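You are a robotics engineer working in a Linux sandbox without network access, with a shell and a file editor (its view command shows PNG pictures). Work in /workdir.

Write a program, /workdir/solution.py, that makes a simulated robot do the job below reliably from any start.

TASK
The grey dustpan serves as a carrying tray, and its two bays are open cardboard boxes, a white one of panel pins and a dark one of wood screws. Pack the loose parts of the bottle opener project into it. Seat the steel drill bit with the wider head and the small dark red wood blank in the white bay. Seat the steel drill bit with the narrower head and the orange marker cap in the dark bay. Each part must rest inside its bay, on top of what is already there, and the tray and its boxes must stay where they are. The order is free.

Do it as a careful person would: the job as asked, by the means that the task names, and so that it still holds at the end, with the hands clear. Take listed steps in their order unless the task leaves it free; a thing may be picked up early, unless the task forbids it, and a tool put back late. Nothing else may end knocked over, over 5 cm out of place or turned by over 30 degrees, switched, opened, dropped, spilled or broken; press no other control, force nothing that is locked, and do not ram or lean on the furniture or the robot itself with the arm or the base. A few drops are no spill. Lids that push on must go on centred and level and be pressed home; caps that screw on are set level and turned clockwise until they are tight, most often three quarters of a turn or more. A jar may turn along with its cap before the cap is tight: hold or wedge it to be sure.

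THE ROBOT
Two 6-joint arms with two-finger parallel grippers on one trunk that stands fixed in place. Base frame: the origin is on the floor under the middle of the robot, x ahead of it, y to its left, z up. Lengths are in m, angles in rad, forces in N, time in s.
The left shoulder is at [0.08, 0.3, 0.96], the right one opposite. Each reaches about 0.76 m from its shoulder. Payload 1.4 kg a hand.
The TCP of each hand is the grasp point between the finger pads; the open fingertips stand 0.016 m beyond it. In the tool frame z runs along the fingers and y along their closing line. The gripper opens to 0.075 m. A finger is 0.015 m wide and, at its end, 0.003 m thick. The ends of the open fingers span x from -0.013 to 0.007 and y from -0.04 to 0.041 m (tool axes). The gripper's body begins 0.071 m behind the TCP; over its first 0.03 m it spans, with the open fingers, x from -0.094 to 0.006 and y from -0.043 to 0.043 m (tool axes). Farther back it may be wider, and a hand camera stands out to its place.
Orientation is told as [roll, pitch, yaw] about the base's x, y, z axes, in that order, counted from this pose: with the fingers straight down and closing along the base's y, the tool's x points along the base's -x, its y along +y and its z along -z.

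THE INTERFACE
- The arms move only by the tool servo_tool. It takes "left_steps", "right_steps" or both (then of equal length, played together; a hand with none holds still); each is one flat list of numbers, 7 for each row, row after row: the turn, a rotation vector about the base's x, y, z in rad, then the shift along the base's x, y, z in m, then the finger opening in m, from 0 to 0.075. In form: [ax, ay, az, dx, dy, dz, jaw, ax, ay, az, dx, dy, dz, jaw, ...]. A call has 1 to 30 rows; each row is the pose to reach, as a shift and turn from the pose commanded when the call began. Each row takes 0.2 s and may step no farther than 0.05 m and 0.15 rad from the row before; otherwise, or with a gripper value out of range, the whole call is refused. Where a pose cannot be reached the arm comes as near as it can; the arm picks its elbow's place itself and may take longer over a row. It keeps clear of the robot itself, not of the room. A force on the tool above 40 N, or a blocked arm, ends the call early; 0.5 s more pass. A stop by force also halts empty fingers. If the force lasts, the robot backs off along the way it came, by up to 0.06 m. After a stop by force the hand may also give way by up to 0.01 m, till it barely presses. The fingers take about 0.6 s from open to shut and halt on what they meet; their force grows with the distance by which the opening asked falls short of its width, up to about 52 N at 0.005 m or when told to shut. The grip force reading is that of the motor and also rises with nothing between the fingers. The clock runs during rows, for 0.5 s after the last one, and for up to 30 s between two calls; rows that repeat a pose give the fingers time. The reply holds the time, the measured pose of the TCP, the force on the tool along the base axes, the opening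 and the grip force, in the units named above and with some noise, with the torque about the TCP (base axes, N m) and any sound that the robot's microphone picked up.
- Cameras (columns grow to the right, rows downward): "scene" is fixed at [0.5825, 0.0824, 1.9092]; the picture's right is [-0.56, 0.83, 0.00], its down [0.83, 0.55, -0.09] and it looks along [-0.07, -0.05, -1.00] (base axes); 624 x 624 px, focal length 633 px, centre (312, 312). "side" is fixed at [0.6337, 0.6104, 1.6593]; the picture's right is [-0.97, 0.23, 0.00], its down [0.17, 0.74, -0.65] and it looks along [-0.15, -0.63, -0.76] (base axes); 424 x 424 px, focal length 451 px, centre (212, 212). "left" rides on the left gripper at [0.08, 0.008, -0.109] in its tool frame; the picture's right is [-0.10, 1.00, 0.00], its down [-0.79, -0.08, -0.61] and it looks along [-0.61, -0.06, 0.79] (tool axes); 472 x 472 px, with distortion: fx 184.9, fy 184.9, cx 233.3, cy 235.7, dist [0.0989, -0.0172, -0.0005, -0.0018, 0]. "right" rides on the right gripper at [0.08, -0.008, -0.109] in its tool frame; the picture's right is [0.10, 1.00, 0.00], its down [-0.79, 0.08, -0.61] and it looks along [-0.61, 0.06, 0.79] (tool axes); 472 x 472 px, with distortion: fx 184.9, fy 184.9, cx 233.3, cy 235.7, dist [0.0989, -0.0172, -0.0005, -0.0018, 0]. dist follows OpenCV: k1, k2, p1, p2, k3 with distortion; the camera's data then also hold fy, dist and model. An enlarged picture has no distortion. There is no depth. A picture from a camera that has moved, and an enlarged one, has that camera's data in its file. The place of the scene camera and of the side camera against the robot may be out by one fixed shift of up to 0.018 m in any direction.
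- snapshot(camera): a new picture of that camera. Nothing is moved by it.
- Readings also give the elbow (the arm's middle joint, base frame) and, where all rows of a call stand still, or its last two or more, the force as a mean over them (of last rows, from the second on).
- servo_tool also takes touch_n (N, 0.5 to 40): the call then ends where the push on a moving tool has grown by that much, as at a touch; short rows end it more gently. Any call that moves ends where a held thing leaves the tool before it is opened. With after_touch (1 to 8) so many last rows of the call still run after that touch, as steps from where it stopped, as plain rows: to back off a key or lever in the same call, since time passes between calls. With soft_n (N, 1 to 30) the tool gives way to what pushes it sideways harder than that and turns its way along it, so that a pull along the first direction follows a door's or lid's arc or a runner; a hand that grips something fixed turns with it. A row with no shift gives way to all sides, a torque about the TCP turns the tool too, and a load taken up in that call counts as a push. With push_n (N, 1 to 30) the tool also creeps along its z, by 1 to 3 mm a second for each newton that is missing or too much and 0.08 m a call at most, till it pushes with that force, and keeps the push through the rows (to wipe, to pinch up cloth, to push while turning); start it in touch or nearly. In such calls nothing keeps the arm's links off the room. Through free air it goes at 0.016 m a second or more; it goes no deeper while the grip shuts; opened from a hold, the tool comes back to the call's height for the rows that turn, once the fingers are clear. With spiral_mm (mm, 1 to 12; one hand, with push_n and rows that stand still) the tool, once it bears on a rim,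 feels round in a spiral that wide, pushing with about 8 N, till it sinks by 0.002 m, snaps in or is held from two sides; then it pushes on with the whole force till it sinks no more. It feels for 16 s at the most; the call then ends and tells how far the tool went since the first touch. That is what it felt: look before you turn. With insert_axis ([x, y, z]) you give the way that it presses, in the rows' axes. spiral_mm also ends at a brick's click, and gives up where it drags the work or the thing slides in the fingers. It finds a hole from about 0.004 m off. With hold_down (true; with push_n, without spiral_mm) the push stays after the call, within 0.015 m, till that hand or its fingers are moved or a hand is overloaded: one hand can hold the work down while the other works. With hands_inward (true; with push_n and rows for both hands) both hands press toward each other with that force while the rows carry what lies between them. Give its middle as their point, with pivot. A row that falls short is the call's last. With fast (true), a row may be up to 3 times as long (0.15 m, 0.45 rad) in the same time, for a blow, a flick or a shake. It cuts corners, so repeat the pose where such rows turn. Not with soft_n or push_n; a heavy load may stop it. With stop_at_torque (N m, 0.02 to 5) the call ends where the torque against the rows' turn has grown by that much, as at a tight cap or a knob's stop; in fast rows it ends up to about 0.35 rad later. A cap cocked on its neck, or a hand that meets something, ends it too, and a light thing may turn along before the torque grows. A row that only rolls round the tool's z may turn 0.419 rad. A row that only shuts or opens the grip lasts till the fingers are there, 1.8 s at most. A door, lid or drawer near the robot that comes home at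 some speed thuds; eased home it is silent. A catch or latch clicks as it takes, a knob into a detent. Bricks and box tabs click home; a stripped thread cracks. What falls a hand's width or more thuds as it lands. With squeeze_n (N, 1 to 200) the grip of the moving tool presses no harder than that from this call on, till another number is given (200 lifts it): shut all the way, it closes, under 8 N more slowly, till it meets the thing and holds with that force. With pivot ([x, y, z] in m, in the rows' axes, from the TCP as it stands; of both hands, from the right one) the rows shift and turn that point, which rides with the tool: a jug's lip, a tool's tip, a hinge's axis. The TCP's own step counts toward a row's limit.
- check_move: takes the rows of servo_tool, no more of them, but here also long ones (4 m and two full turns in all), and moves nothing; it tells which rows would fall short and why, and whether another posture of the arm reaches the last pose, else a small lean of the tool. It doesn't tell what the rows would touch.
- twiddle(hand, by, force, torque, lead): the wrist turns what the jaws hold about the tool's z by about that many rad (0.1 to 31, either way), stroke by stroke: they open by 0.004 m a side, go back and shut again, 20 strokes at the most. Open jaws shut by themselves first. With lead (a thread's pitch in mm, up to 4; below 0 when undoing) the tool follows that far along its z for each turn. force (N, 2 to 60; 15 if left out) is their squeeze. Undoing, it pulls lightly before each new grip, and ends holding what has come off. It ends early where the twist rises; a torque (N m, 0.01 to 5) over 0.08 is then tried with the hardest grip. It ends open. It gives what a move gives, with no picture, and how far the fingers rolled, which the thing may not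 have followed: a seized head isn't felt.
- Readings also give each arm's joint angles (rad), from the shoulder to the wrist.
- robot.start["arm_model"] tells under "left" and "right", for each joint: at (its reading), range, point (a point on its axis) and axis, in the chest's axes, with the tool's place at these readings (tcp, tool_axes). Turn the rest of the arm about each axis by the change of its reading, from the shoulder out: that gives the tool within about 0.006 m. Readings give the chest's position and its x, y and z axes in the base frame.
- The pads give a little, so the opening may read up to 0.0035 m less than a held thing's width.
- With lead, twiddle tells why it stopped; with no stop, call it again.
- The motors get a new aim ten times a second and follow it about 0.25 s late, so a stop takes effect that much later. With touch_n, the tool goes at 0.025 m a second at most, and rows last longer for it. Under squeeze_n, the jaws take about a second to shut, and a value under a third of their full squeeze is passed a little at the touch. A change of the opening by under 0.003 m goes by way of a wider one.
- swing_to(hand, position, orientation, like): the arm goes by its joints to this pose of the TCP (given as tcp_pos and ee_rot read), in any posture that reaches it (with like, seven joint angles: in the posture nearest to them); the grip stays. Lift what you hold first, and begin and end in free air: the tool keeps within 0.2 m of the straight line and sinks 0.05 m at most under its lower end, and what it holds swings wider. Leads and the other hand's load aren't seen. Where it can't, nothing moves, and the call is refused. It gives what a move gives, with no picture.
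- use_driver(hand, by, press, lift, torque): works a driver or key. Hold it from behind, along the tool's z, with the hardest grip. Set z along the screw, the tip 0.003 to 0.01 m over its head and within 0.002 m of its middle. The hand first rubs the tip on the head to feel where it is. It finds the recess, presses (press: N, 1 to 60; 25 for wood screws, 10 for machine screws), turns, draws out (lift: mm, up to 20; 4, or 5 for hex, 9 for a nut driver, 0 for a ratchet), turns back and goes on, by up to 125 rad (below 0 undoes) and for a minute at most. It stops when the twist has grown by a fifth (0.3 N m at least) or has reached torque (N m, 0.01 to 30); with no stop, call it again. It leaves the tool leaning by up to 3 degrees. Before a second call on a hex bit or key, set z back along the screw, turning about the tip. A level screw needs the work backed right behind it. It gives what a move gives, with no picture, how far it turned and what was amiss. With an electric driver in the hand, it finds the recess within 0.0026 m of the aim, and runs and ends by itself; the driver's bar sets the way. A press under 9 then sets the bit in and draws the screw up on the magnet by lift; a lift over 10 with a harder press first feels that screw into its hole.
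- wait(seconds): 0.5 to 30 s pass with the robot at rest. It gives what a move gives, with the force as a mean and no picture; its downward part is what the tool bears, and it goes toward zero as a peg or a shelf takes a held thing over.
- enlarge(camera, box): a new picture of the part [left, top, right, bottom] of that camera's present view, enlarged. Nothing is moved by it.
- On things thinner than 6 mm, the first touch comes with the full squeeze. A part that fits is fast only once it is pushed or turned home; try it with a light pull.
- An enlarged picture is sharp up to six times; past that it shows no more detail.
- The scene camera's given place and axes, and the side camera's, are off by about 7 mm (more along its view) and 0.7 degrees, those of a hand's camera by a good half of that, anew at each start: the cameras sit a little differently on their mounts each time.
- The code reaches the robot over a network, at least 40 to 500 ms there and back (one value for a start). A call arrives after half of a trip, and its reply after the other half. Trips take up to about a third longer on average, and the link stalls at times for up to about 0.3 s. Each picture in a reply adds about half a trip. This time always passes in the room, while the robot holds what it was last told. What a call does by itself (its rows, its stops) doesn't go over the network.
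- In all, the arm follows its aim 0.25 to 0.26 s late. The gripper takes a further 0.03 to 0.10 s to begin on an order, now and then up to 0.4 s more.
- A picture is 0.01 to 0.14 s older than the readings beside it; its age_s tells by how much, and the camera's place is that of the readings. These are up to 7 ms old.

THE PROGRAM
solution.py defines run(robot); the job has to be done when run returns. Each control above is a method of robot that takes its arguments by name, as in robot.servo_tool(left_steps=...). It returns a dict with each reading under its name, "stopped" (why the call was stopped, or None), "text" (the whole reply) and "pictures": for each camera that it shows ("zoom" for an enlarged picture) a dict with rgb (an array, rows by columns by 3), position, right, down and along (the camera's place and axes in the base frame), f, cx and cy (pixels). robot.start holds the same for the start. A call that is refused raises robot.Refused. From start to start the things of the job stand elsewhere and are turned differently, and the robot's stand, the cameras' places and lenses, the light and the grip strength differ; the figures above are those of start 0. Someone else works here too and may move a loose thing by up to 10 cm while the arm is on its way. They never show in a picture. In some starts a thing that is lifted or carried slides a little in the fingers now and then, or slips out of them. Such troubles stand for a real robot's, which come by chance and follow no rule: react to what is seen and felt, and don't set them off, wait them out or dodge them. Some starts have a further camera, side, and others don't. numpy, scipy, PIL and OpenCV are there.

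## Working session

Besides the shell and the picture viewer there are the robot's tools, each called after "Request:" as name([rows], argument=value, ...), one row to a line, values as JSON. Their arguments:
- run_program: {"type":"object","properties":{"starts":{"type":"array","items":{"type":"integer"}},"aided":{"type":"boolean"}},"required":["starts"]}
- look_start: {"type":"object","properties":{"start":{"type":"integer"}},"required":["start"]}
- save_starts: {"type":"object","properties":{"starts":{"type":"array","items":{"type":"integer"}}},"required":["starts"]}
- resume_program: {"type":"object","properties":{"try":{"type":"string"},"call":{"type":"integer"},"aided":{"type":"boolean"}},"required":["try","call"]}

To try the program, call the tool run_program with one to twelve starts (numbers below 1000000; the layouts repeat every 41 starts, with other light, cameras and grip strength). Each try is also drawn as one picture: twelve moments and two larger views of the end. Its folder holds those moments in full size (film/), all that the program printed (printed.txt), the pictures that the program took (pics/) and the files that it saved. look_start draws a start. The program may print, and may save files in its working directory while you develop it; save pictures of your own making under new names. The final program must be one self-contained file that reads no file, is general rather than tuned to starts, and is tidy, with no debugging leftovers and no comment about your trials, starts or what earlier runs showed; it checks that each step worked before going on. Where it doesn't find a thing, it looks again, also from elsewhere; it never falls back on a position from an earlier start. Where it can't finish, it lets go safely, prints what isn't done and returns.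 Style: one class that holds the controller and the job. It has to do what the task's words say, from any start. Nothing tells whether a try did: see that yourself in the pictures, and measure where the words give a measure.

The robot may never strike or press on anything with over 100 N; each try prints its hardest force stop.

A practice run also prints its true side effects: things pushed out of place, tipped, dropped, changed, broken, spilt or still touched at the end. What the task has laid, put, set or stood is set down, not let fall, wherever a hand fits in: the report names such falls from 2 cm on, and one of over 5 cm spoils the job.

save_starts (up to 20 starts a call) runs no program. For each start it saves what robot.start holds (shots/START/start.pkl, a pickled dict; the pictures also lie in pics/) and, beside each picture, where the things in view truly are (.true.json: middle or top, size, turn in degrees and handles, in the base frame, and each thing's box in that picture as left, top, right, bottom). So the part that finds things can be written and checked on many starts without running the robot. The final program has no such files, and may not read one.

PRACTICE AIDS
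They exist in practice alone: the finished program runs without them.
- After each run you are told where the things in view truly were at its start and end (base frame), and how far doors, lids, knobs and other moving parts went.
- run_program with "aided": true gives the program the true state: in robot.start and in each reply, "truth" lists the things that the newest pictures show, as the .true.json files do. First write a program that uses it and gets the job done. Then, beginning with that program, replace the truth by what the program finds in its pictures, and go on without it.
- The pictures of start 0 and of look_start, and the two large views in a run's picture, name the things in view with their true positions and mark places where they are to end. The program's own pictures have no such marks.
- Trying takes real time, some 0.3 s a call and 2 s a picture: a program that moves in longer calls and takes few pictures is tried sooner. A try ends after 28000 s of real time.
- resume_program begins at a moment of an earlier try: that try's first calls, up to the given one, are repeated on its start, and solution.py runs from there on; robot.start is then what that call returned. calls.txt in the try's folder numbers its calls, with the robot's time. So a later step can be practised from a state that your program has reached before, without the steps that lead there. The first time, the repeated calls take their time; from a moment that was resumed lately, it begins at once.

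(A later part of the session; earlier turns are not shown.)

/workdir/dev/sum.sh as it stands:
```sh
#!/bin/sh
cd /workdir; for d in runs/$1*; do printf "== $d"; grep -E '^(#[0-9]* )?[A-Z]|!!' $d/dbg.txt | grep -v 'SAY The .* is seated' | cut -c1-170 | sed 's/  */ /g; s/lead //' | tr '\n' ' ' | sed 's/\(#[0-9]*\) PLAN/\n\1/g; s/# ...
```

Request:
run_program(starts=[130,171,212,94,165,217,219,205], aided=true)

```text
start 130: the program ran to its end; ended at 475 s after 302 calls; force stops 0; side effects: none; picture: runs/026_start130/film.png
truly, at the start (base frame, m): 35 mm Forstner bit middle [0.638, 0.108, 0.912], turned -90.0 degrees; box of panel pins middle [0.67, -0.05, 0.93], turned -90.0 degrees; red hardwood blank middle [0.555, 0.103, 0.91], turned -64.0 degrees; 20 mm Forstner bit middle [0.683, -0.281, 0.908], turned -90.0 degrees; box of wood screws middle [0.67, -0.163, 0.93], turned -90.0 degrees; orange marker cap middle [0.571, -0.306, 0.906], turned 0.0 degrees; wax tin middle [0.682, 0.35, 0.916], turned -90.0 degrees; black marker cap middle [0.632, -0.474, 0.907], turned -167.0 degrees; wax tin lid middle [0.682, 0.35, 0.931], turned -90.0 degrees; dustpan middle [0.632, -0.101, 0.932], turned 0.0 degrees; black marker middle [0.646, -0.532, 0.906], turned -167.0 degrees; cotton rag middle [0.695, 0.558, 0.901], its own corners [[0.582, 0.647, 0.901], [0.604, 0.451, 0.901], [0.801, 0.472, 0.901], [0.779, 0.668, 0.901]], 100% lying open; top tool unit drawer middle [0.759, -0.41, 0.779], slid to 0.0 (shut 0.0, open 0.475); left finish cupboard door middle [0.561, 0.409, 0.511], turned to 0.0 degrees (shut 0.0, open 108.0)
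truly, at the end (base frame, m): 35 mm Forstner bit middle [0.664, -0.054, 0.919], turned -172.0 degrees; box of panel pins middle [0.671, -0.05, 0.93], turned -90.0 degrees; red hardwood blank middle [0.686, -0.038, 0.918], turned -98.0 degrees; 20 mm Forstner bit middle [0.681, -0.165, 0.914], turned -6.0 degrees; box of wood screws middle [0.67, -0.164, 0.93], turned -90.0 degrees; orange marker cap middle [0.664, -0.152, 0.921], turned -142.0 degrees; black marker cap middle [0.632, -0.474, 0.907], turned -167.0 degrees; wax tin lid middle [0.682, 0.35, 0.931], turned -90.0 degrees; black marker middle [0.646, -0.532, 0.906], turned -167.0 degrees; wax tin middle [0.682, 0.35, 0.916], turned -90.0 degrees
truly, parts that move: top tool unit drawer slides from 0 (shut) to 475 (open) mm: 0 at the start, 0 to 0 on the way, 0 at the end; left finish cupboard door turns from 0 (shut) to 108 (open) degrees: 0 at the start, 0 to 0 on the way, 0 at the end; second tool unit drawer slides from 0 (shut) to 475 (open) mm: 0 at the start, 0 to 0 on the way, 0 at the end; right finish cupboard door turns from 0 (shut) to 108 (open) degrees: 0 at the start, 0 to 0 on the way, 0 at the end

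start 171: the program ran to its end; ended at 376 s after 260 calls; force stops 0; side effects: none; picture: runs/026_start171/film.png
truly, at the start (base frame, m): 35 mm Forstner bit middle [0.638, 0.108, 0.912], turned -90.0 degrees; box of panel pins middle [0.67, -0.05, 0.93], turned -90.0 degrees; red hardwood blank middle [0.555, 0.103, 0.91], turned -64.0 degrees; 20 mm Forstner bit middle [0.683, -0.281, 0.908], turned -90.0 degrees; box of wood screws middle [0.67, -0.163, 0.93], turned -90.0 degrees; orange marker cap middle [0.571, -0.306, 0.906], turned 0.0 degrees; wax tin middle [0.682, 0.35, 0.916], turned -90.0 degrees; black marker cap middle [0.632, -0.474, 0.907], turned -167.0 degrees; wax tin lid middle [0.682, 0.35, 0.931], turned -90.0 degrees; dustpan middle [0.632, -0.101, 0.932], turned 0.0 degrees; black marker middle [0.646, -0.532, 0.906], turned -167.0 degrees; top tool unit drawer middle [0.759, -0.41, 0.779], slid to 0.0 (shut 0.0, open 0.475); cotton rag middle [0.695, 0.558, 0.901], its own corners [[0.582, 0.647, 0.901], [0.604, 0.451, 0.901], [0.801, 0.472, 0.901], [0.779, 0.668, 0.901]], 100% lying open; left finish cupboard door middle [0.561, 0.409, 0.511], turned to 0.0 degrees (shut 0.0, open 108.0)
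truly, at the end (base frame, m): 35 mm Forstner bit middle [0.651, -0.053, 0.918], turned -179.0 degrees; box of panel pins middle [0.67, -0.051, 0.93], turned -89.0 degrees; red hardwood blank middle [0.688, -0.06, 0.918], turned -89.0 degrees; 20 mm Forstner bit middle [0.695, -0.168, 0.915], turned -13.0 degrees; box of wood screws middle [0.67, -0.164, 0.93], turned -89.0 degrees; orange marker cap middle [0.678, -0.163, 0.914], turned 1.0 degrees; black marker cap middle [0.632, -0.474, 0.907], turned -167.0 degrees; wax tin lid middle [0.682, 0.35, 0.931], turned -90.0 degrees; wax tin middle [0.682, 0.35, 0.916], turned -90.0 degrees; black marker middle [0.646, -0.532, 0.906], turned -167.0 degrees
truly, parts that move: top tool unit drawer slides from 0 (shut) to 475 (open) mm: 0 at the start, 0 to 0 on the way, 0 at the end; left finish cupboard door turns from 0 (shut) to 108 (open) degrees: 0 at the start, 0 to 0 on the way, 0 at the end; second tool unit drawer slides from 0 (shut) to 475 (open) mm: 0 at the start, 0 to 0 on the way, 0 at the end; right finish cupboard door turns from 0 (shut) to 108 (open) degrees: 0 at the start, 0 to 0 on the way, 0 at the end

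start 212: the program ran to its end; ended at 569 s after 321 calls; force stops 0; side effects: none; picture: runs/026_start212/film.png
truly, at the start (base frame, m): 35 mm Forstner bit middle [0.638, 0.108, 0.912], turned -90.0 degrees; box of panel pins middle [0.67, -0.05, 0.93], turned -90.0 degrees; red hardwood blank middle [0.555, 0.103, 0.91], turned -64.0 degrees; 20 mm Forstner bit middle [0.683, -0.281, 0.908], turned -90.0 degrees; box of wood screws middle [0.67, -0.163, 0.93], turned -90.0 degrees; orange marker cap middle [0.571, -0.306, 0.906], turned 0.0 degrees; wax tin middle [0.682, 0.35, 0.916], turned -90.0 degrees; black marker cap middle [0.632, -0.474, 0.907], turned -167.0 degrees; wax tin lid middle [0.682, 0.35, 0.931], turned -90.0 degrees; dustpan middle [0.632, -0.101, 0.932], turned 0.0 degrees; black marker middle [0.646, -0.532, 0.906], turned -167.0 degrees; top tool unit drawer middle [0.759, -0.41, 0.779], slid to 0.0 (shut 0.0, open 0.475); cotton rag middle [0.695, 0.558, 0.901], its own corners [[0.582, 0.647, 0.901], [0.604, 0.451, 0.901], [0.801, 0.472, 0.901], [0.779, 0.668, 0.901]], 100% lying open; left finish cupboard door middle [0.561, 0.409, 0.511], turned to 0.0 degrees (shut 0.0, open 108.0)
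truly, at the end (base frame, m): 35 mm Forstner bit middle [0.671, -0.051, 0.919], turned 47.0 degrees; box of panel pins middle [0.67, -0.048, 0.93], turned -90.0 degrees; red hardwood blank middle [0.653, -0.038, 0.924], turned -89.0 degrees; 20 mm Forstner bit middle [0.672, -0.158, 0.915], turned 166.0 degrees; box of wood screws middle [0.67, -0.163, 0.93], turned -90.0 degrees; orange marker cap middle [0.696, -0.163, 0.913], turned 180.0 degrees; black marker cap middle [0.632, -0.474, 0.907], turned -167.0 degrees; wax tin lid middle [0.682, 0.35, 0.931], turned -90.0 degrees; black marker middle [0.646, -0.532, 0.906], turned -167.0 degrees; wax tin middle [0.682, 0.35, 0.916], turned -90.0 degrees
truly, parts that move: top tool unit drawer slides from 0 (shut) to 475 (open) mm: 0 at the start, 0 to 0 on the way, 0 at the end; left finish cupboard door turns from 0 (shut) to 108 (open) degrees: 0 at the start, 0 to 0 on the way, 0 at the end; second tool unit drawer slides from 0 (shut) to 475 (open) mm: 0 at the start, 0 to 0 on the way, 0 at the end; right finish cupboard door turns from 0 (shut) to 108 (open) degrees: 0 at the start, 0 to 0 on the way, 0 at the end

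start 94: the program ran to its end; ended at 442 s after 251 calls; force stops 0; side effects: none; picture: runs/026_start94/film.png
truly, at the start (base frame, m): 35 mm Forstner bit middle [0.588, 0.108, 0.912], turned -90.0 degrees; box of panel pins middle [0.62, -0.05, 0.93], turned -90.0 degrees; red hardwood blank middle [0.726, 0.238, 0.91], turned 179.0 degrees; 20 mm Forstner bit middle [0.633, -0.281, 0.908], turned -90.0 degrees; box of wood screws middle [0.62, -0.163, 0.93], turned -90.0 degrees; orange marker cap middle [0.521, -0.306, 0.906], turned 0.0 degrees; wax tin middle [0.632, 0.35, 0.916], turned -90.0 degrees; wax tin lid middle [0.632, 0.35, 0.931], turned -90.0 degrees; black marker cap middle [0.582, -0.474, 0.907], turned -167.0 degrees; dustpan middle [0.582, -0.101, 0.932], turned 0.0 degrees; black marker middle [0.596, -0.532, 0.906], turned -167.0 degrees; top tool unit drawer middle [0.709, -0.41, 0.779], slid to 0.0 (shut 0.0, open 0.475); cotton rag middle [0.645, 0.558, 0.901], its own corners [[0.532, 0.647, 0.901], [0.554, 0.451, 0.901], [0.751, 0.472, 0.901], [0.729, 0.668, 0.901]], 100% lying open; left finish cupboard door middle [0.511, 0.409, 0.511], turned to 0.0 degrees (shut 0.0, open 108.0); second tool unit drawer middle [0.709, -0.41, 0.635], slid to 0.0 (shut 0.0, open 0.475); battery charger middle [0.842, -0.32, 0.92], turned -90.0 degrees
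truly, at the end (base frame, m): 35 mm Forstner bit middle [0.615, -0.043, 0.919], turned 175.0 degrees; box of panel pins middle [0.62, -0.05, 0.93], turned -90.0 degrees; red hardwood blank middle [0.641, -0.037, 0.918], turned 90.0 degrees; 20 mm Forstner bit middle [0.613, -0.158, 0.915], turned 163.0 degrees; box of wood screws middle [0.62, -0.163, 0.93], turned -90.0 degrees; orange marker cap middle [0.646, -0.166, 0.914], turned 179.0 degrees; black marker cap middle [0.582, -0.474, 0.907], turned -167.0 degrees; wax tin lid middle [0.632, 0.35, 0.931], turned -90.0 degrees; wax tin middle [0.632, 0.35, 0.916], turned -90.0 degrees; black marker middle [0.596, -0.532, 0.906], turned -167.0 degrees; cotton rag middle [0.645, 0.558, 0.901], its own corners [[0.532, 0.647, 0.901], [0.554, 0.451, 0.901], [0.751, 0.472, 0.901], [0.729, 0.668, 0.901]], 100% lying open; dustpan middle [0.582, -0.101, 0.932], turned 0.0 degrees
truly, parts that move: top tool unit drawer slides from 0 (shut) to 475 (open) mm: 0 at the start, 0 to 0 on the way, 0 at the end; left finish cupboard door turns from 0 (shut) to 108 (open) degrees: 0 at the start, 0 to 0 on the way, 0 at the end; second tool unit drawer slides from 0 (shut) to 475 (open) mm: 0 at the start, 0 to 0 on the way, 0 at the end; right finish cupboard door turns from 0 (shut) to 108 (open) degrees: 0 at the start, 0 to 0 on the way, 0 at the end

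start 165: the program ran to its end; ended at 399 s after 263 calls; force stops 0; side effects: none; picture: runs/026_start165/film.png
truly, at the start (base frame, m): 35 mm Forstner bit middle [0.588, 0.108, 0.912], turned -90.0 degrees; box of panel pins middle [0.62, -0.05, 0.93], turned -90.0 degrees; red hardwood blank middle [0.597, 0.193, 0.91], turned 71.0 degrees; 20 mm Forstner bit middle [0.633, -0.281, 0.908], turned -90.0 degrees; box of wood screws middle [0.62, -0.163, 0.93], turned -90.0 degrees; orange marker cap middle [0.521, -0.306, 0.906], turned 0.0 degrees; wax tin middle [0.632, 0.35, 0.916], turned -90.0 degrees; wax tin lid middle [0.632, 0.35, 0.931], turned -90.0 degrees; black marker cap middle [0.582, -0.474, 0.907], turned -167.0 degrees; dustpan middle [0.582, -0.101, 0.932], turned 0.0 degrees; black marker middle [0.596, -0.532, 0.906], turned -167.0 degrees; top tool unit drawer middle [0.709, -0.41, 0.779], slid to 0.0 (shut 0.0, open 0.475); cotton rag middle [0.645, 0.558, 0.901], its own corners [[0.532, 0.647, 0.901], [0.554, 0.451, 0.901], [0.751, 0.472, 0.901], [0.729, 0.668, 0.901]], 100% lying open; left finish cupboard door middle [0.511, 0.409, 0.511], turned to 0.0 degrees (shut 0.0, open 108.0); second tool unit drawer middle [0.709, -0.41, 0.635], slid to 0.0 (shut 0.0, open 0.475); battery charger middle [0.842, -0.32, 0.92], turned -90.0 degrees
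truly, at the end (base frame, m): 35 mm Forstner bit middle [0.62, -0.048, 0.919], turned 30.0 degrees; box of panel pins middle [0.62, -0.049, 0.93], turned -90.0 degrees; red hardwood blank middle [0.6, -0.057, 0.925], turned 90.0 degrees; 20 mm Forstner bit middle [0.622, -0.171, 0.915], turned -162.0 degrees; box of wood screws middle [0.621, -0.163, 0.93], turned -90.0 degrees; orange marker cap middle [0.644, -0.166, 0.914], turned -175.0 degrees; black marker cap middle [0.582, -0.474, 0.907], turned -167.0 degrees; wax tin lid middle [0.632, 0.35, 0.931], turned -90.0 degrees; wax tin middle [0.632, 0.35, 0.916], turned -90.0 degrees; black marker middle [0.596, -0.532, 0.906], turned -167.0 degrees; cotton rag middle [0.645, 0.558, 0.901], its own corners [[0.532, 0.647, 0.901], [0.554, 0.451, 0.901], [0.751, 0.472, 0.901], [0.729, 0.668, 0.901]], 100% lying open; dustpan middle [0.582, -0.101, 0.932], turned 0.0 degrees
truly, parts that move: top tool unit drawer slides from 0 (shut) to 475 (open) mm: 0 at the start, 0 to 0 on the way, 0 at the end; left finish cupboard door turns from 0 (shut) to 108 (open) degrees: 0 at the start, 0 to 0 on the way, 0 at the end; second tool unit drawer slides from 0 (shut) to 475 (open) mm: 0 at the start, 0 to 0 on the way, 0 at the end; right finish cupboard door turns from 0 (shut) to 108 (open) degrees: 0 at the start, 0 to 0 on the way, 0 at the end

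start 217: the program ran to its end; ended at 1029 s after 545 calls; force stops 0; side effects: none; picture: runs/026_start217/film.png
truly, at the start (base frame, m): 35 mm Forstner bit middle [0.588, 0.108, 0.912], turned -90.0 degrees; box of panel pins middle [0.62, -0.05, 0.93], turned -90.0 degrees; red hardwood blank middle [0.726, 0.238, 0.91], turned 179.0 degrees; 20 mm Forstner bit middle [0.633, -0.281, 0.908], turned -90.0 degrees; box of wood screws middle [0.62, -0.163, 0.93], turned -90.0 degrees; orange marker cap middle [0.521, -0.306, 0.906], turned 0.0 degrees; wax tin middle [0.632, 0.35, 0.916], turned -90.0 degrees; wax tin lid middle [0.632, 0.35, 0.931], turned -90.0 degrees; black marker cap middle [0.582, -0.474, 0.907], turned -167.0 degrees; dustpan middle [0.582, -0.101, 0.932], turned 0.0 degrees; black marker middle [0.596, -0.532, 0.906], turned -167.0 degrees; top tool unit drawer middle [0.709, -0.41, 0.779], slid to 0.0 (shut 0.0, open 0.475); cotton rag middle [0.645, 0.558, 0.901], its own corners [[0.532, 0.647, 0.901], [0.554, 0.451, 0.901], [0.751, 0.472, 0.901], [0.729, 0.668, 0.901]], 100% lying open; left finish cupboard door middle [0.511, 0.409, 0.511], turned to 0.0 degrees (shut 0.0, open 108.0); second tool unit drawer middle [0.709, -0.41, 0.635], slid to 0.0 (shut 0.0, open 0.475); battery charger middle [0.842, -0.32, 0.92], turned -90.0 degrees
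truly, at the end (base frame, m): 35 mm Forstner bit middle [0.633, -0.04, 0.919], turned 137.0 degrees; box of panel pins middle [0.626, -0.047, 0.93], turned -90.0 degrees; red hardwood blank middle [0.642, -0.025, 0.931], turned 90.0 degrees; 20 mm Forstner bit middle [0.612, -0.155, 0.915], turned 164.0 degrees; box of wood screws middle [0.62, -0.163, 0.93], turned -90.0 degrees; orange marker cap middle [0.635, -0.156, 0.913], turned -1.0 degrees; black marker cap middle [0.582, -0.474, 0.907], turned -167.0 degrees; wax tin lid middle [0.632, 0.35, 0.931], turned -90.0 degrees; wax tin middle [0.632, 0.35, 0.916], turned -90.0 degrees; black marker middle [0.596, -0.532, 0.906], turned -167.0 degrees; cotton rag middle [0.645, 0.558, 0.901], its own corners [[0.532, 0.647, 0.901], [0.554, 0.451, 0.901], [0.751, 0.472, 0.901], [0.729, 0.668, 0.901]], 100% lying open; dustpan middle [0.582, -0.101, 0.932], turned 0.0 degrees
truly, parts that move: top tool unit drawer slides from 0 (shut) to 475 (open) mm: 0 at the start, 0 to 0 on the way, 0 at the end; left finish cupboard door turns from 0 (shut) to 108 (open) degrees: 0 at the start, 0 to 0 on the way, 0 at the end; second tool unit drawer slides from 0 (shut) to 475 (open) mm: 0 at the start, 0 to 0 on the way, 0 at the end; right finish cupboard door turns from 0 (shut) to 108 (open) degrees: 0 at the start, 0 to 0 on the way, 0 at the end

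start 219: the program ran to its end; ended at 318 s after 208 calls; force stops 0; side effects: none; picture: runs/026_start219/film.png
truly, at the start (base frame, m): 35 mm Forstner bit middle [0.538, 0.108, 0.912], turned -90.0 degrees; box of panel pins middle [0.57, -0.05, 0.93], turned -90.0 degrees; red hardwood blank middle [0.543, 0.251, 0.91], turned -148.0 degrees; 20 mm Forstner bit middle [0.583, -0.281, 0.908], turned -90.0 degrees; box of wood screws middle [0.57, -0.163, 0.93], turned -90.0 degrees; orange marker cap middle [0.471, -0.306, 0.906], turned 0.0 degrees; black marker cap middle [0.532, -0.474, 0.907], turned -167.0 degrees; wax tin middle [0.582, 0.35, 0.916], turned -90.0 degrees; wax tin lid middle [0.582, 0.35, 0.931], turned -90.0 degrees; dustpan middle [0.532, -0.101, 0.932], turned 0.0 degrees; black marker middle [0.546, -0.532, 0.906], turned -167.0 degrees; top tool unit drawer middle [0.659, -0.41, 0.779], slid to 0.0 (shut 0.0, open 0.475); cotton rag middle [0.595, 0.558, 0.901], its own corners [[0.482, 0.647, 0.901], [0.504, 0.451, 0.901], [0.701, 0.472, 0.901], [0.679, 0.668, 0.901]], 100% lying open; left finish cupboard door middle [0.461, 0.409, 0.511], turned to 0.0 degrees (shut 0.0, open 108.0); second tool unit drawer middle [0.659, -0.41, 0.635], slid to 0.0 (shut 0.0, open 0.475)
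truly, at the end (base frame, m): 35 mm Forstner bit middle [0.591, -0.054, 0.919], turned -138.0 degrees; box of panel pins middle [0.572, -0.05, 0.93], turned -87.0 degrees; red hardwood blank middle [0.582, -0.067, 0.928], turned 93.0 degrees; 20 mm Forstner bit middle [0.572, -0.168, 0.914], turned -157.0 degrees; box of wood screws middle [0.57, -0.163, 0.93], turned -90.0 degrees; orange marker cap middle [0.595, -0.172, 0.914], turned -1.0 degrees; black marker cap middle [0.532, -0.474, 0.907], turned -167.0 degrees; wax tin lid middle [0.582, 0.35, 0.931], turned -90.0 degrees; wax tin middle [0.582, 0.35, 0.916], turned -90.0 degrees; black marker middle [0.546, -0.532, 0.906], turned -167.0 degrees; dustpan middle [0.532, -0.101, 0.932], turned 0.0 degrees; top tool unit drawer middle [0.659, -0.41, 0.779], slid to 0.0 (shut 0.0, open 0.475)
truly, parts that move: top tool unit drawer slides from 0 (shut) to 475 (open) mm: 0 at the start, 0 to 0 on the way, 0 at the end; left finish cupboard door turns from 0 (shut) to 108 (open) degrees: 0 at the start, 0 to 0 on the way, 0 at the end; second tool unit drawer slides from 0 (shut) to 475 (open) mm: 0 at the start, 0 to 0 on the way, 0 at the end

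start 205: the program ran to its end; ended at 327 s after 211 calls; force stops 0; side effects: none; picture: runs/026_start205/film.png
truly, at the start (base frame, m): 35 mm Forstner bit middle [0.638, 0.208, 0.912], turned -90.0 degrees; box of panel pins middle [0.67, 0.05, 0.93], turned -90.0 degrees; red hardwood blank middle [0.674, 0.327, 0.91], turned 24.0 degrees; 20 mm Forstner bit middle [0.683, -0.181, 0.908], turned -90.0 degrees; box of wood screws middle [0.67, -0.063, 0.93], turned -90.0 degrees; orange marker cap middle [0.571, -0.206, 0.906], turned 0.0 degrees; black marker cap middle [0.632, -0.374, 0.907], turned -167.0 degrees; black marker middle [0.646, -0.432, 0.906], turned -167.0 degrees; wax tin middle [0.682, 0.45, 0.916], turned -90.0 degrees; wax tin lid middle [0.682, 0.45, 0.931], turned -90.0 degrees; top tool unit drawer middle [0.759, -0.31, 0.779], slid to 0.0 (shut 0.0, open 0.475); dustpan middle [0.632, -0.001, 0.932], turned 0.0 degrees; right finish cupboard door middle [0.561, 0.171, 0.511], turned to 0.0 degrees (shut 0.0, open 108.0); second tool unit drawer middle [0.759, -0.31, 0.635], slid to 0.0 (shut 0.0, open 0.475)
truly, at the end (base frame, m): 35 mm Forstner bit middle [0.686, 0.044, 0.919], turned -142.0 degrees; box of panel pins middle [0.671, 0.05, 0.93], turned -90.0 degrees; red hardwood blank middle [0.689, 0.029, 0.932], turned -90.0 degrees; 20 mm Forstner bit middle [0.695, -0.062, 0.915], turned -15.0 degrees; box of wood screws middle [0.67, -0.062, 0.93], turned -90.0 degrees; orange marker cap middle [0.675, -0.053, 0.914], turned 7.0 degrees; black marker cap middle [0.632, -0.374, 0.907], turned -167.0 degrees; black marker middle [0.646, -0.432, 0.906], turned -167.0 degrees; wax tin lid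 middle [0.682, 0.45, 0.931], turned -90.0 degrees; wax tin middle [0.682, 0.45, 0.916], turned -90.0 degrees
truly, parts that move: top tool unit drawer slides from 0 (shut) to 475 (open) mm: 0 at the start, 0 to 0 on the way, 0 at the end; right finish cupboard door turns from 0 (shut) to 108 (open) degrees: 0 at the start, 0 to 0 on the way, 0 at the end; second tool unit drawer slides from 0 (shut) to 475 (open) mm: 0 at the start, 0 to 0 on the way, 0 at the end
```

```bash
cd /workdir && dev/sum.sh 026 | cut -c1-420
```

```text
== runs/026_start130
#42 wide [-32 158 912]t99 l w10 6 28 tilt [39] [0 -1 6] [0 -1 -39] #42 TURN 20[6 -14 -74][-44 74 -1] LETGO [-74 230 912]t99 [-66 229 912]t99 #83 FOUND wide True [-70 230 913] t99 [-66 229 912]t99 
#86 wide [-66 229 912]t99 l w10 2 23 tilt [36] [5 7 -1] [195 -34 53] #86 TURN 20[0 0 -29][19 -20 0] LETGO [-53 210 912]t99 [-52 210 912]t99 #125 FOUND wide True [-55 210 913] t99 [-52 210 912]t99 
#128 wide [-52 210 912]t99 l w10 1 18 tilt [44] [7 5 -3] [197 -32 37] #128 TURN 19[0 0 0][-2 0 0] #147 SLID 0.61 2.5 [2] [72 211 1010]t119 #157 NO SIGHT l LETGO [-1 6 953]t116 [-7 -4 919]t100 SEATED [-6 6 920] [-7 -4 919]t100 
#178 wood [-116 153 910]t0 r w56 4 13 tilt [48] [10 6 -1] [185 1 16] #202 NO SIGHT r LETGO [-2 9 955]t11 [15 12 918]t90 SEATED [16 13 918] [15 12 918]t90 
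#215 narr [13 -118 908]t94 r w10 3 10 tilt [41] [4 -8 -11] [179 -29 51] LETGO [7 5 939]t116 [11 -1 914]t94 SEATED [6 6 915] [11 -1 914]t94 
#264 mark [-99 -143 906]t90 r w52 3 4 tilt [20] [3 -10 -15] [5 -1 -30] LETGO [9 3 939]t92 [-6 12 921]t74 SEATED [7 5 914] [-6 12 921]t74 CPU 123 
== runs/026_start165
#42 wide [-32 158 912]t99 l w10 3 15 tilt [30] [-3 5 0] [-15 -19 -45] #42 TURN 10[-16 -8 116][-37 65 0] LETGO [-71 230 912]t100 [-69 230 912]t99 #80 FOUND wide True [-72 228 913] t99 [-69 230 912]t99 
#83 wide [-69 230 912]t99 l w10 1 8 tilt [43] [6 -2 -9] [185 -30 4] LETGO [-5 7 944]t115 [-1 1 919]t99 SEATED [-6 6 920] [-1 1 919]t99 
#134 wood [-23 243 910]t0 l w56 4 17 tilt [40] [-6 3 -3] [-11 8 -14] #161 NO SIGHT l LETGO [-5 -8 946]t16 [-20 -8 925]t90 SEATED [-4 -7 918] [-20 -8 925]t90 
#180 narr [13 -118 908]t94 r w10 1 5 tilt [36] [-4 -2 -18] [18 -32 -28] LETGO [7 -8 935]t120 [1 -8 915]t94 SEATED [4 -6 915] [1 -8 915]t94 
#224 mark [-99 -143 906]t90 r w13 0 3 tilt [0] [-2 -11 -19] [179 -5 25] LETGO [13 -3 935]t96 [23 -3 914]t90 SEATED [10 -1 914] [23 -3 914]t90 CPU 93 
== runs/026_start171
#42 wide [-32 158 912]t99 l w10 6 25 tilt [39] [0 -10 5] [9 -3 -40] #42 TURN 17[-32 -12 103][-38 74 0] LETGO [-68 229 913]t100 [-67 229 912]t99 #75 FOUND wide True [-74 228 913] t99 [-67 229 912]t99 
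#78 wide [-67 229 912]t99 l w10 2 14 tilt [45] [5 5 -3] [198 -28 4] #78 TURN 17[0 0 0][-1 2 0] #111 NO SIGHT l LETGO [-2 6 950]t117 [-19 -2 918]t99 SEATED [-5 5 920] [-19 -2 918]t99 
#132 wood [-115 153 910]t0 r w56 4 18 tilt [48] [-8 6 -2] [173 -3 13] #158 NO SIGHT r LETGO [-5 -8 954]t10 [18 -9 918]t90 SEATED [-7 -7 918] [18 -9 918]t90 
#170 narr [13 -118 908]t94 r w10 3 8 tilt [41] [5 -6 -13] [166 -27 47] LETGO [6 2 938]t116 [25 -4 915]t94 SEATED [5 4 915] [25 -4 915]t94 
#218 mark [-99 -143 906]t90 r w52 3 4 tilt [20] [2 -9 -15] [182 0 30] #248 NO SIGHT r LETGO [10 0 935]t91 [8 1 914]t90 SEATED [9 3 914] [8 1 914]t90 CPU 93 
== runs/026_start205
#42 wide [-32 158 912]t99 l w10 4 12 tilt [32] [-3 -3 -4] [11 -20 -39] LETGO [10 -6 953]t109 [18 -6 919]t99 SEATED [5 -4 920] [18 -6 919]t99 
#90 wood [4 277 910]t0 l w21 2 10 tilt [36] [-11 -7 -3] [0 -11 -43] LETGO [11 -12 950]t45 [18 -21 932]t9 SEATED [23 -17 918] [18 -21 932]t9 
#129 narr [13 -118 908]t94 r w10 6 9 tilt [45] [4 -8 -11] [172 -26 54] LETGO [9 6 943]t117 [26 0 915]t94 SEATED [9 4 915] [26 0 915]t94 
#177 mark [-99 -143 906]t90 r w52 3 5 tilt [20] [5 -8 -11] [184 3 36] #201 NO SIGHT r LETGO [7 8 945]t93 [5 9 914]t90 SEATED [9 5 914] [5 9 914]t90 CPU 60 
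== runs/026_start212
#42 wide [-32 158 912]t99 l w10 6 24 tilt [39] [0 4 5] [-8 -3 -41] #42 TURN 20[6 -14 -74][-43 73 -1] LETGO [-71 229 912]t100 [-70 229 912]t99 #73 FOUND wide True [-73 230 913] t99 [-70 229 912]t99 
#76 wide [-70 229 912]t99 l w10 2 20 tilt [39] [6 6 -2] [193 -31 60] #76 TURN 18[0 0 -14][0 0 0] LETGO [-72 230 912]t99 [-72 229 912]t99 #107 FOUND wide True [-75 229 913] t99 [-72 229 912]t99 
#110 wide [-72 229 912]t99 l w10 2 16 tilt [53] [4 6 -1] [198 -26 40] #110 TURN 18[0 0 0][-1 0 0] #129 SLID 0.14 8.1 [-9] [-73 228 937]t98 SAY Setback (wide drill bit): how it sits in the fingers isn't to be seen LETGO [-72 230 913]t98 [-70 229 912]t99 #147 FOUND wide True [-73 229 913] t99 [-70 229 912]t99 
#150 wide [-70 229 912]t99 l w10 2 15 tilt [53] [4 6 -1] [198 -25 40] #150 TURN 18[0 0 0][-4 0 0] #170 SLID 0.13 5.4 [6] [-81 230 937]t97 #173 SLID 0.10 8.1 [0] [71 209 1015]t116 #179 NO SIGHT l #180 SLID 0.13 16.1 [17] [-3 -7 1011]t117 LETGO [-4 10 950]t111 [1 -2 919]t100 SEATED [-6 4 920] [1 -2 919]t100 
#204 wood [-115 153 910]t0 r w56 4 12 tilt [48] [10 6 0] [185 2 13] #224 SLID 0.68 2.1 [0] [40 -201 1007]t15 LETGO [-8 12 957]t11 [-17 10 924]t42 SEATED [-16 8 918] [-17 10 924]t42 
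#241 narr [13 -118 908]t94 r w10 3 8 tilt [41] [4 -7 -11] [173 -29 50] LETGO [7 4 940]t117 [1 5 915]t94 SEATED [6 6 915] [1 5 915]t94 
#286 mark [-99 -143 906]t90 r w52 3 3 tilt [24] [4 -10 -16] [4 -2 -26] LETGO [10 4 941]t91 [26 0 913]t90 SEATED [9 3 914] [26 0 913]t90 CPU 148 
== runs/026_start217
#42 wide [-32 158 912]t99 l w10 3 16 tilt [30] [-3 -5 -2] [0 -22 -49] #42 TURN 10[-16 -6 102][-40 66 0] LETGO [-76 233 912]t99 [-74 232 912]t99 #81 FOUND wide True [-75 228 913] t99 [-74 232 912]t99 
#84 wide [-74 232 912]t99 l w10 1 9 tilt [35] [6 -7 -8] [175 -30 15] LETGO [12 9 945]t117 [12 8 919]t99 #133 FOUND wide False [11 8 942] t66 [12 8 919]t99 
#136 wide [12 8 919]t99 r w10 34 12 tilt [46] [-3 -5 -2] [15 -21 -47] #136 TURN 13[-15 35 -53][-86 -318 -30] #152 LEAD [7 -2 28] #153 BLOCKED 5 [20.7] [4 2 7]  SAY Setback (wide drill bit): the fingers don't get down to it #161 FOUND wide False [11 4 942] t66 [11 8 919]t99 
#164 wide [11 8 919]t99 r w10 43 14 tilt [41] [-3 -6 0] [16 -18 -51] #164 TURN 15[-34 14 30][-67 -274 -28] SAY Setback (wide drill bit): the fingers didn't close on it LETGO None None #195 LOST wide [7 6 919]t99 SAY Setback (wide drill bit): it isn't to be seen #246 LOST wide [7 6 919]t99 
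#254 wide [7 6 919]t99 r w10 141 17 tilt [51] [-3 4 -6] [-12 -17 -44] #254 PULL 200 4.0 [-38 -12 0] #254 TURN None SAY Setback (wide drill bit): there is no safe way to take it #260 LOST wide [7 6 919]t99 
#268 wide [7 6 919]t99 r w10 130 17 tilt [51] [-3 3 -4] [-11 -17 -50] #268 PULL 181 4.0 [-38 -12 0] #268 TURN None SAY Setback (wide drill bit): there is no safe way to take it #274 LOST wide [7 6 919]t99 
#282 wide [7 6 919]t99 r w10 110 21 tilt [47] [1 -7 -11] [13 19 -26] #282 PULL 185 4.0 [-38 -12 0] #282 TURN 21[14 5 31][-121 -152 0] SAY Setback (wide drill bit): it doesn't lie where it was seen #293 LOST wide [7 6 919]t99 SAY Setback (wide drill bit): it isn't to be seen #344 LOST wide [7 6 919]t99 SAY Setback (wide drill bit): it isn't to be seen #395 LOST wide [7 6 919]t99 
#398 wood [100 285 910]t0 l w21 2 8 tilt [52] [7 -3 -1] [176 16 42] LETGO [9 7 951]t48 [16 22 930]t16 #440 LOST wide [7 7 919]t99 SEATED [15 17 918] [16 22 931]t16 
#443 narr [13 -118 908]t94 r w10 1 5 tilt [36] [6 -4 -17] [165 -30 28] LETGO [6 5 934]t120 [-9 8 914]t94 #492 LOST wide [7 7 919]t99 SEATED [4 7 915] [-9 8 914]t94 
#497 mark [-99 -143 906]t90 r w13 0 3 tilt [4] [7 -10 -19] [2 5 -24] LETGO [12 8 932]t84 [15 7 913]t90 #545 LOST wide [7 7 919]t99 SEATED [11 7 914] [15 7 913]t90 SAY The wide drill bit is NOT known to be seated in the white bay. CPU 369 
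== runs/026_start219
#42 wide [-32 158 912]t99 l w10 3 9 tilt [30] [-5 -7 -4] [13 -23 -45] LETGO [8 -6 947]t107 [17 -5 919]t99 SEATED [6 -4 920] [17 -5 919]t99 
#90 wood [-28 301 910]t0 l w21 1 7 tilt [40] [-13 -8 -6] [178 1 27] LETGO [9 -13 944]t22 [10 -17 928]t33 SEATED [8 -18 918] [10 -17 928]t33 
#125 narr [13 -118 908]t94 r w10 1 4 tilt [20] [-6 -4 -19] [12 -30 -15] LETGO [1 -6 933]t118 [1 -5 915]t94 SEATED [0 -6 915] [1 -5 915]t94 
#169 mark [-99 -143 906]t90 r w13 0 2 tilt [4] [-8 -5 -24] [4 -10 -14] LETGO [9 -9 932]t83 [25 -9 914]t90 SEATED [9 -9 914] [25 -9 914]t90 CPU 62 
== runs/026_start94
#42 wide [-32 158 912]t99 l w10 3 16 tilt [30] [-3 0 0] [-6 -21 -48] #42 TURN 10[0 0 -72][-36 -5 0] LETGO [-74 149 912]t99 [-74 149 912]t99 #78 FOUND wide True [-74 150 913] t99 [-74 149 912]t99 
#81 wide [-74 149 912]t99 l w10 2 9 tilt [37] [6 0 -9] [188 -30 31] LETGO [1 7 946]t118 [4 8 919]t100 SEATED [-1 7 920] [4 8 919]t100 
#124 wood [106 288 910]t0 l w21 2 12 tilt [52] [12 -4 0] [187 -1 21] LETGO [6 10 955]t19 [21 13 918]t90 SEATED [4 11 918] [21 13 918]t90 
#159 narr [13 -118 908]t94 r w10 1 5 tilt [36] [6 -6 -18] [167 -31 30] LETGO [6 4 936]t120 [-7 6 915]t94 SEATED [5 8 915] [-7 6 915]t94 
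#212 mark [-99 -143 906]t90 r w13 0 3 tilt [0] [1 -10 -18] [3 1 -24] LETGO [10 -2 933]t92 [26 -3 914]t90 SEATED [10 2 914] [26 -3 914]t90 CPU 91 
```

```bash
cd /workdir/dev && cat show3.py collect6.py t51.py t39.py load.py; ls -la *.pkl | head -20
```

```text
import pickle,sys,cv2,numpy as np,glob
ims=[]
for tag in sys.argv[3:]:
    tag,_,k=tag.partition(':')
    D=pickle.load(open(glob.glob(f'/workdir/runs/*{tag}/rec.pkl')[0],'rb')); sz=int(sys.argv[2])
    r=D['calls'][int(k)-1][2] if k else [c[2] for c in D['calls'] if c[0]=='enlarge' and c[1]['camera']=='scene'][-1]
    im=cv2.resize(r['pictures']['zoom']['rgb'][30:-30,30:-30,::-1],(sz,sz),interpolation=cv2.INTER_AREA); cv2.putText(im,tag,(4,16),0,.5,(0,255,0)); ims.append(im)
n=int(sys.argv[1])
while len(ims)%n: ims.append(ims[0]*0)
cv2.imwrite('/workdir/dev/t.png',np.vstack([np.hstack(ims[i:i+n]) for i in range(0,len(ims),n)]))
# before/after tray close-ups for each bit that came to lie on the tray
import pickle,glob,sys,numpy as np
NAMES={'wide drill bit':('35 mm Forstner bit','box of panel pins'),'narrow drill bit':('20 mm Forstner bit','box of wood screws')}
for f in sorted(glob.glob(f'../runs/{sys.argv[1]}_*/rec.pkl')):
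    D=pickle.load(open(f,'rb')); C=D['calls']; T={}; S=[]; out=[]
    for i,c in enumerate(C):
        T.update({t['name']:t for t in c[2].get('truth') or []})
        if c[0]=='enlarge' and C[i-1][0]=='snapshot' and C[i-1][1]['camera']=='scene' and (not S or c[1]['box']==S[0][3]): S.append((C[i-1][2]['pictures']['scene'],c[2]['pictures']['zoom'],dict(T),c[1]['box']))
    for name,(n,b) in NAMES.items():
        last=None; before=S[0][1]
        for s in S:
            rel=np.array(s[2][n]['centre'])-np.array(s[2][b]['centre'])*[1,1,0]; on=np.all(np.abs(np.array(s[2][n]['centre'])-s[2]['dustpan']['centre']-[.06,0,0])[:2]<[.11,.125])
            if not on: before=s[1]; last=None
            elif last is None: out.append(dict(name=name,whole=S[0][0],before=before,after=s[1],rel=rel,tilt=s[2][n]['tilt'],tag=f[8:-8].replace('_start','/'))); last=rel
    pickle.dump(out,open(f'ontray_{f[8:-8]}.pkl','wb'))
import load,os
from t38 import *
def prepared():
    for f in sorted(glob.glob('ontray_*.pkl')):
        g='/tmp/prep_'+f
        if not os.path.exists(g):
            out=[]
            for c in pickle.load(open(f,'rb')):
                v,b=view_of(c['after']),view_of(c['before']); P=Packer.__new__(Packer); P.tray=P.find_tray(view_of(c['whole'])); P.bays={}; P.bays=b.bays=P.find_bays(b); P.bays={n:P.follow_box(q,v) for n,q in P.bays.items()}
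                out.append(({k:c[k] for k in('name','rel','tilt','tag')},P.tray,P.bays,b.bays))
            pickle.dump(out,open(g,'wb'))
        for c,(_,t,bays,old) in zip(pickle.load(open(f,'rb')),pickle.load(open(g,'rb'))):
            v,b=view_of(c['after']),view_of(c['before']); P=Packer.__new__(Packer); P.tray=t; P.bays=bays; b.bays=old; yield c,P,v,b
if __name__=='__main__':
  got={}; _s=load.search; rest=[]
  def s2(*a): got['r']=_s(*a); return got['r']
  for a in sys.argv[1:]: exec(a,vars(load))
  for c,P,v,b in prepared():
    load.search=s2; part=Record(name=c['name'],tray_before=b,**PARTS[c['name']]); bay=P.bays[part.bay]; got.clear(); P.find_on_tray(part,v); load.search=_s
    if not got: continue
    r=Record(score=-got['r'][1]); r.pos,r.rot=leaning_pose(part,*got['r'][0],P.relief())
    s=P.is_seated(part,r); out=c['rel'][2]>.935 or np.any(np.abs(c['rel'][:2])>[.035,.05])
    if out: print(c['tag'],c['name'][:4],'%.2f'%r.score,'SEATED!'*int(s),mm(r.pos-bay.pos*[1,1,0]-c['rel'],0),90+deg(np.arcsin(r.rot[2,0]),0),c['tilt'])
    else: rest.append((s,round(float(r.score),2)))
  print('false',sorted([b for a,b in rest if not a])[::-1][:8],'right',sorted([b for a,b in rest if a])[::-1][:5],len(rest))
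import load
from t38 import *
ims=[]; rest=[]; got={}
_s=load.search
def s2(*a): got['r']=_s(*a); got['L']=sys._getframe(1).f_locals.get('shown'); return got['r']
load.search=s2
for c in cases(*sys.argv[1:2]):
    v,b=view_of(c['after']),view_of(c['before']); P=Packer.__new__(Packer); P.tray=P.find_tray(view_of(c['whole'])); P.bays={}; P.bays=b.bays=P.find_bays(b); P.bays={n:P.follow_box(q,v) for n,q in P.bays.items()}
    part=Record(name=c['name'],tray_before=b,**PARTS[c['name']]); bay=P.bays[part.bay]; got.clear(); t=time.time(); P.find_on_tray(part,v); t=time.time()-t
    if not got: rest.append('-'); continue
    r=Record(score=-got['r'][1],shown=got['L']); r.pos,r.rot=leaning_pose(part,*got['r'][0],P.relief())
    s=P.is_seated(part,r); out=c['rel'][2]>.935 or np.any(np.abs(c['rel'][:2])>[.035,.05])
    if out or r.score>.42:
        print(c['tag'],c['name'][:4],'OUT' if out else 'in','%.2f'%r.score,s,mm(r.pos-bay.pos*[1,1,0]-c['rel'],0),90+deg(np.arcsin(r.rot[2,0]),0),c['tilt'],mm(end_heights(part,r.pos,r.rot),0))
        im=v.rgb[...,::-1]*1.4; uv=np.round(project(v,placed(surface(part),r.pos,r.rot))).astype(int).clip(0,623); im[uv[:,1],uv[:,0]]=(0,255,0)
        uv=project(v,placed(grid(np.arange(-130,130)*.0006,np.arange(-80,80)*.0006,0),bay.pos,bay.rot))
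        ims.append(np.vstack([sample(x,uv) for x in (im,r.shown[...,None]*np.ones(3)*255)]))
    else: rest.append('%s%.2f'%('s' if s else 'P',r.score))
print(' '.join(rest),'%.1fs'%t); cv2.imwrite('t.png',np.clip(np.hstack(ims[-11:]),0,255).astype('u1'))
import glob,pickle,sys,time
exec(compile(''.join(open(f).read() for f in sorted(glob.glob('/workdir/dev/src/*.py'))),'/workdir/dev/all.py','exec'))
open('/workdir/dev/all.py','w').write(''.join(open(f).read() for f in sorted(glob.glob('/workdir/dev/src/*.py'))))
np.set_printoptions(suppress=True,linewidth=200)
mm=lambda v,n=1: np.round(np.asarray(v)*1e3,n)
deg=lambda v,n=1: np.round(np.degrees(v),n)
-rw-r--r-- 1 agent agent  3173097 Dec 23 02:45 cases_014_start0.pkl
-rw-r--r-- 1 agent agent  3173097 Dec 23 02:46 cases_014_start1.pkl
-rw-r--r-- 1 agent agent  3173097 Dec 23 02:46 cases_014_start3.pkl
-rw-r--r-- 1 agent agent  3173115 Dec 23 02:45 cases_014_start7.pkl
-rw-r--r-- 1 agent agent  4762543 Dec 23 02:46 cases_015_start10.pkl
-rw-r--r-- 1 agent agent  5214971 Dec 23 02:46 cases_015_start15.pkl
-rw-r--r-- 1 agent agent  4761917 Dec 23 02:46 cases_015_start19.pkl
-rw-r--r-- 1 agent agent  4989422 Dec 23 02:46 cases_015_start5.pkl
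-rw-r--r-- 1 agent agent  4989422 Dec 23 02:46 cases_015_start6.pkl
-rw-r--r-- 1 agent agent  4988444 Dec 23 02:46 cases_015_start9.pkl
-rw-r--r-- 1 agent agent 15160805 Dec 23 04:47 grips_017_start49.pkl
-rw-r--r-- 1 agent agent 14269362 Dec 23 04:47 grips_017_start53.pkl
-rw-r--r-- 1 agent agent 16052188 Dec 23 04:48 grips_017_start59.pkl
-rw-r--r-- 1 agent agent 15159786 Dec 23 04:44 grips_019_start82.pkl
-rw-r--r-- 1 agent agent 14268435 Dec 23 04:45 grips_019_start83.pkl
-rw-r--r-- 1 agent agent 14268435 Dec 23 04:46 grips_019_start84.pkl
-rw-r--r-- 1 agent agent 14268435 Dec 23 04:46 grips_019_start85.pkl
-rw-r--r-- 1 agent agent 14268435 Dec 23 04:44 grips_019_start86.pkl
-rw-r--r-- 1 agent agent 14268435 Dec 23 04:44 grips_019_start87.pkl
-rw-r--r-- 1 agent agent 14268435 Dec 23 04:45 grips_019_start88.pkl
```

```bash
cd /workdir/dev && cat t38.py; python collect6.py 026; python collect6.py 025; ls ontray_* | wc -l; df -h /workdir | tail -1; python - <<'E'
import pickle,cv2,numpy as np
c=pickle.load(open('ontray_026_start217.pkl','rb'))[0]
cv2.imwrite('t.png',np.hstack([c[k]['rgb'][...,::-1] for k in('before','after')]))
E
```

```text
from load import *
def cases(pat='*'):
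    for f in sorted(glob.glob(f'ontray_{pat}.pkl')): yield from pickle.load(open(f,'rb'))
def changes2(view,before):
    now, then = (brightness(blur(each.rgb, 0.8)) for each in (view, before))
    now, then = (x-blur(x,2.5) for x in (now,then))
    least, matched = np.full(now.shape, np.inf,'f'), then
    for shift in np.ndindex(13, 13):
        shifted = np.roll(then, np.subtract(shift, 6), (0, 1))
        misfit = cv2.blur(np.minimum(np.abs(now - shifted), 0.1), (41, 41))
        matched=np.where(misfit<least,shifted,matched); least=np.minimum(least,misfit)
    return blur((now-matched)**2,2)/(blur(now**2+matched**2,2)+.03**2)
if __name__=='__main__':
  ims=[]
  for c in cases():
    if c['rel'][2]>.93 or c['tag'] in('017/53','016/43'):
        v,b=view_of(c['after']),view_of(c['before']); P=Packer.__new__(Packer); P.tray=P.find_tray(view_of(c['whole'])); bay=P.find_bays(b)[PARTS[c['name']]['bay']]
        uv=project(v,placed(grid(np.arange(-150,150)*.00055,np.arange(-90,90)*.00055,0),bay.pos,bay.rot))
        ims.append(np.vstack([sample(x,uv) for x in (v.rgb[...,::-1]*1.4,changes(v,b)[...,None]*np.ones(3)*255,changes2(v,b)[...,None]*np.ones(3)*255)]))
  cv2.imwrite('t.png',np.hstack(ims))
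38
/dev/vda        252G   14G   68G  17% /
```

View /workdir/dev/t.png

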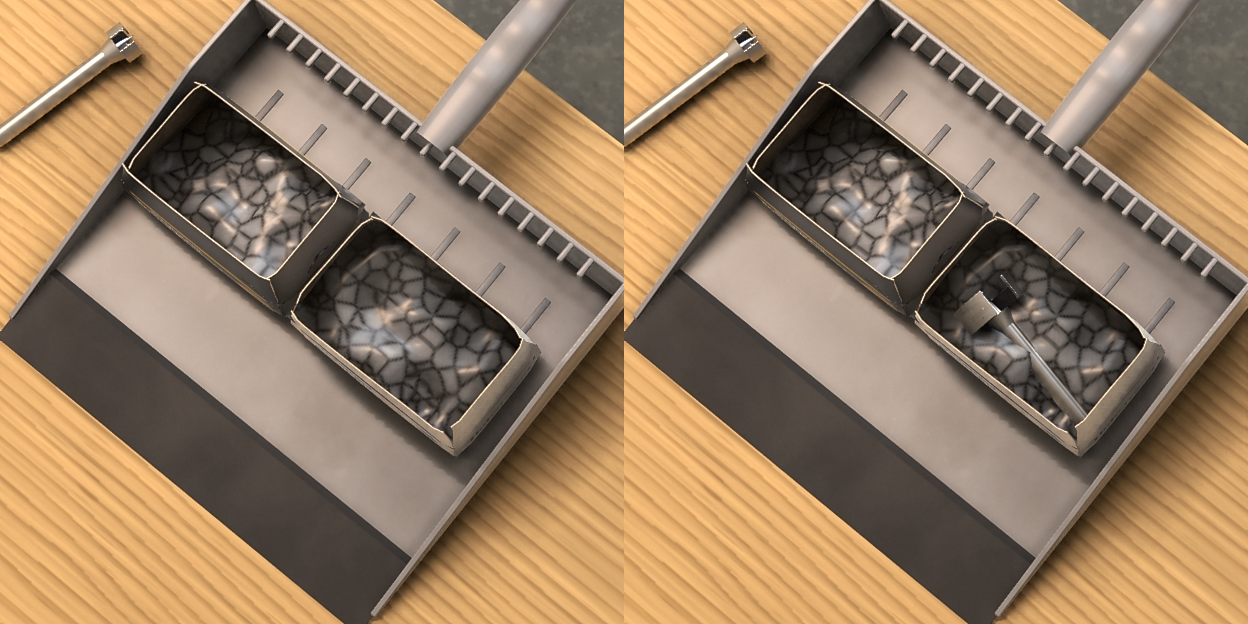

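```bash
cd /workdir/dev && time python t51.py
```

```text
015/10 wide 0.76  [-2.  1. -1.] 66.0 63
018/42 wide 0.66  [-1.  8. 13.] 48.0 132
018/42 narr 0.65  [-2.  4.  2.] 132.0 133
018/46 wide 0.70  [-3.  7. 10.] 138.0 134
018/46 narr 0.72  [-0.  1.  2.] 132.0 133
018/50 wide 0.71  [-1.  6. 10.] 138.0 134
018/50 narr 0.68  [-1.  1.  2.] 132.0 133
021/130 wide 0.91  [-4.  5. -0.] 66.0 63
021/89 wide 0.81  [-4.  1. -1.] 66.0 63
021/94 wide 0.96  [-0.  3. -0.] 63.0 60
025/207 wide 0.70  [-4. -8. 10.] 138.0 135
025/207 narr 0.72  [-2.  3.  2.] 132.0 133
025/208 wide 0.66  [-6. -2.  8.] 138.0 133
025/208 narr 0.76  [-3.  0.  1.] 132.0 134
025/209 wide 0.73  [-3. -1.  4.] 138.0 134
025/209 narr 0.62  [-2.  3.  2.] 126.0 127
025/211 wide 0.76  [-2.  1.  4.] 138.0 134
025/211 narr 0.76  [-3. -1.  2.] 132.0 133
false [0.61, 0.57, 0.49, 0.49, 0.49, 0.48, 0.45, 0.44] right [0.53, 0.45, 0.44, 0.43, 0.42] 60
real	2m26.813s
user	2m33.053s
sys	0m10.112s
```

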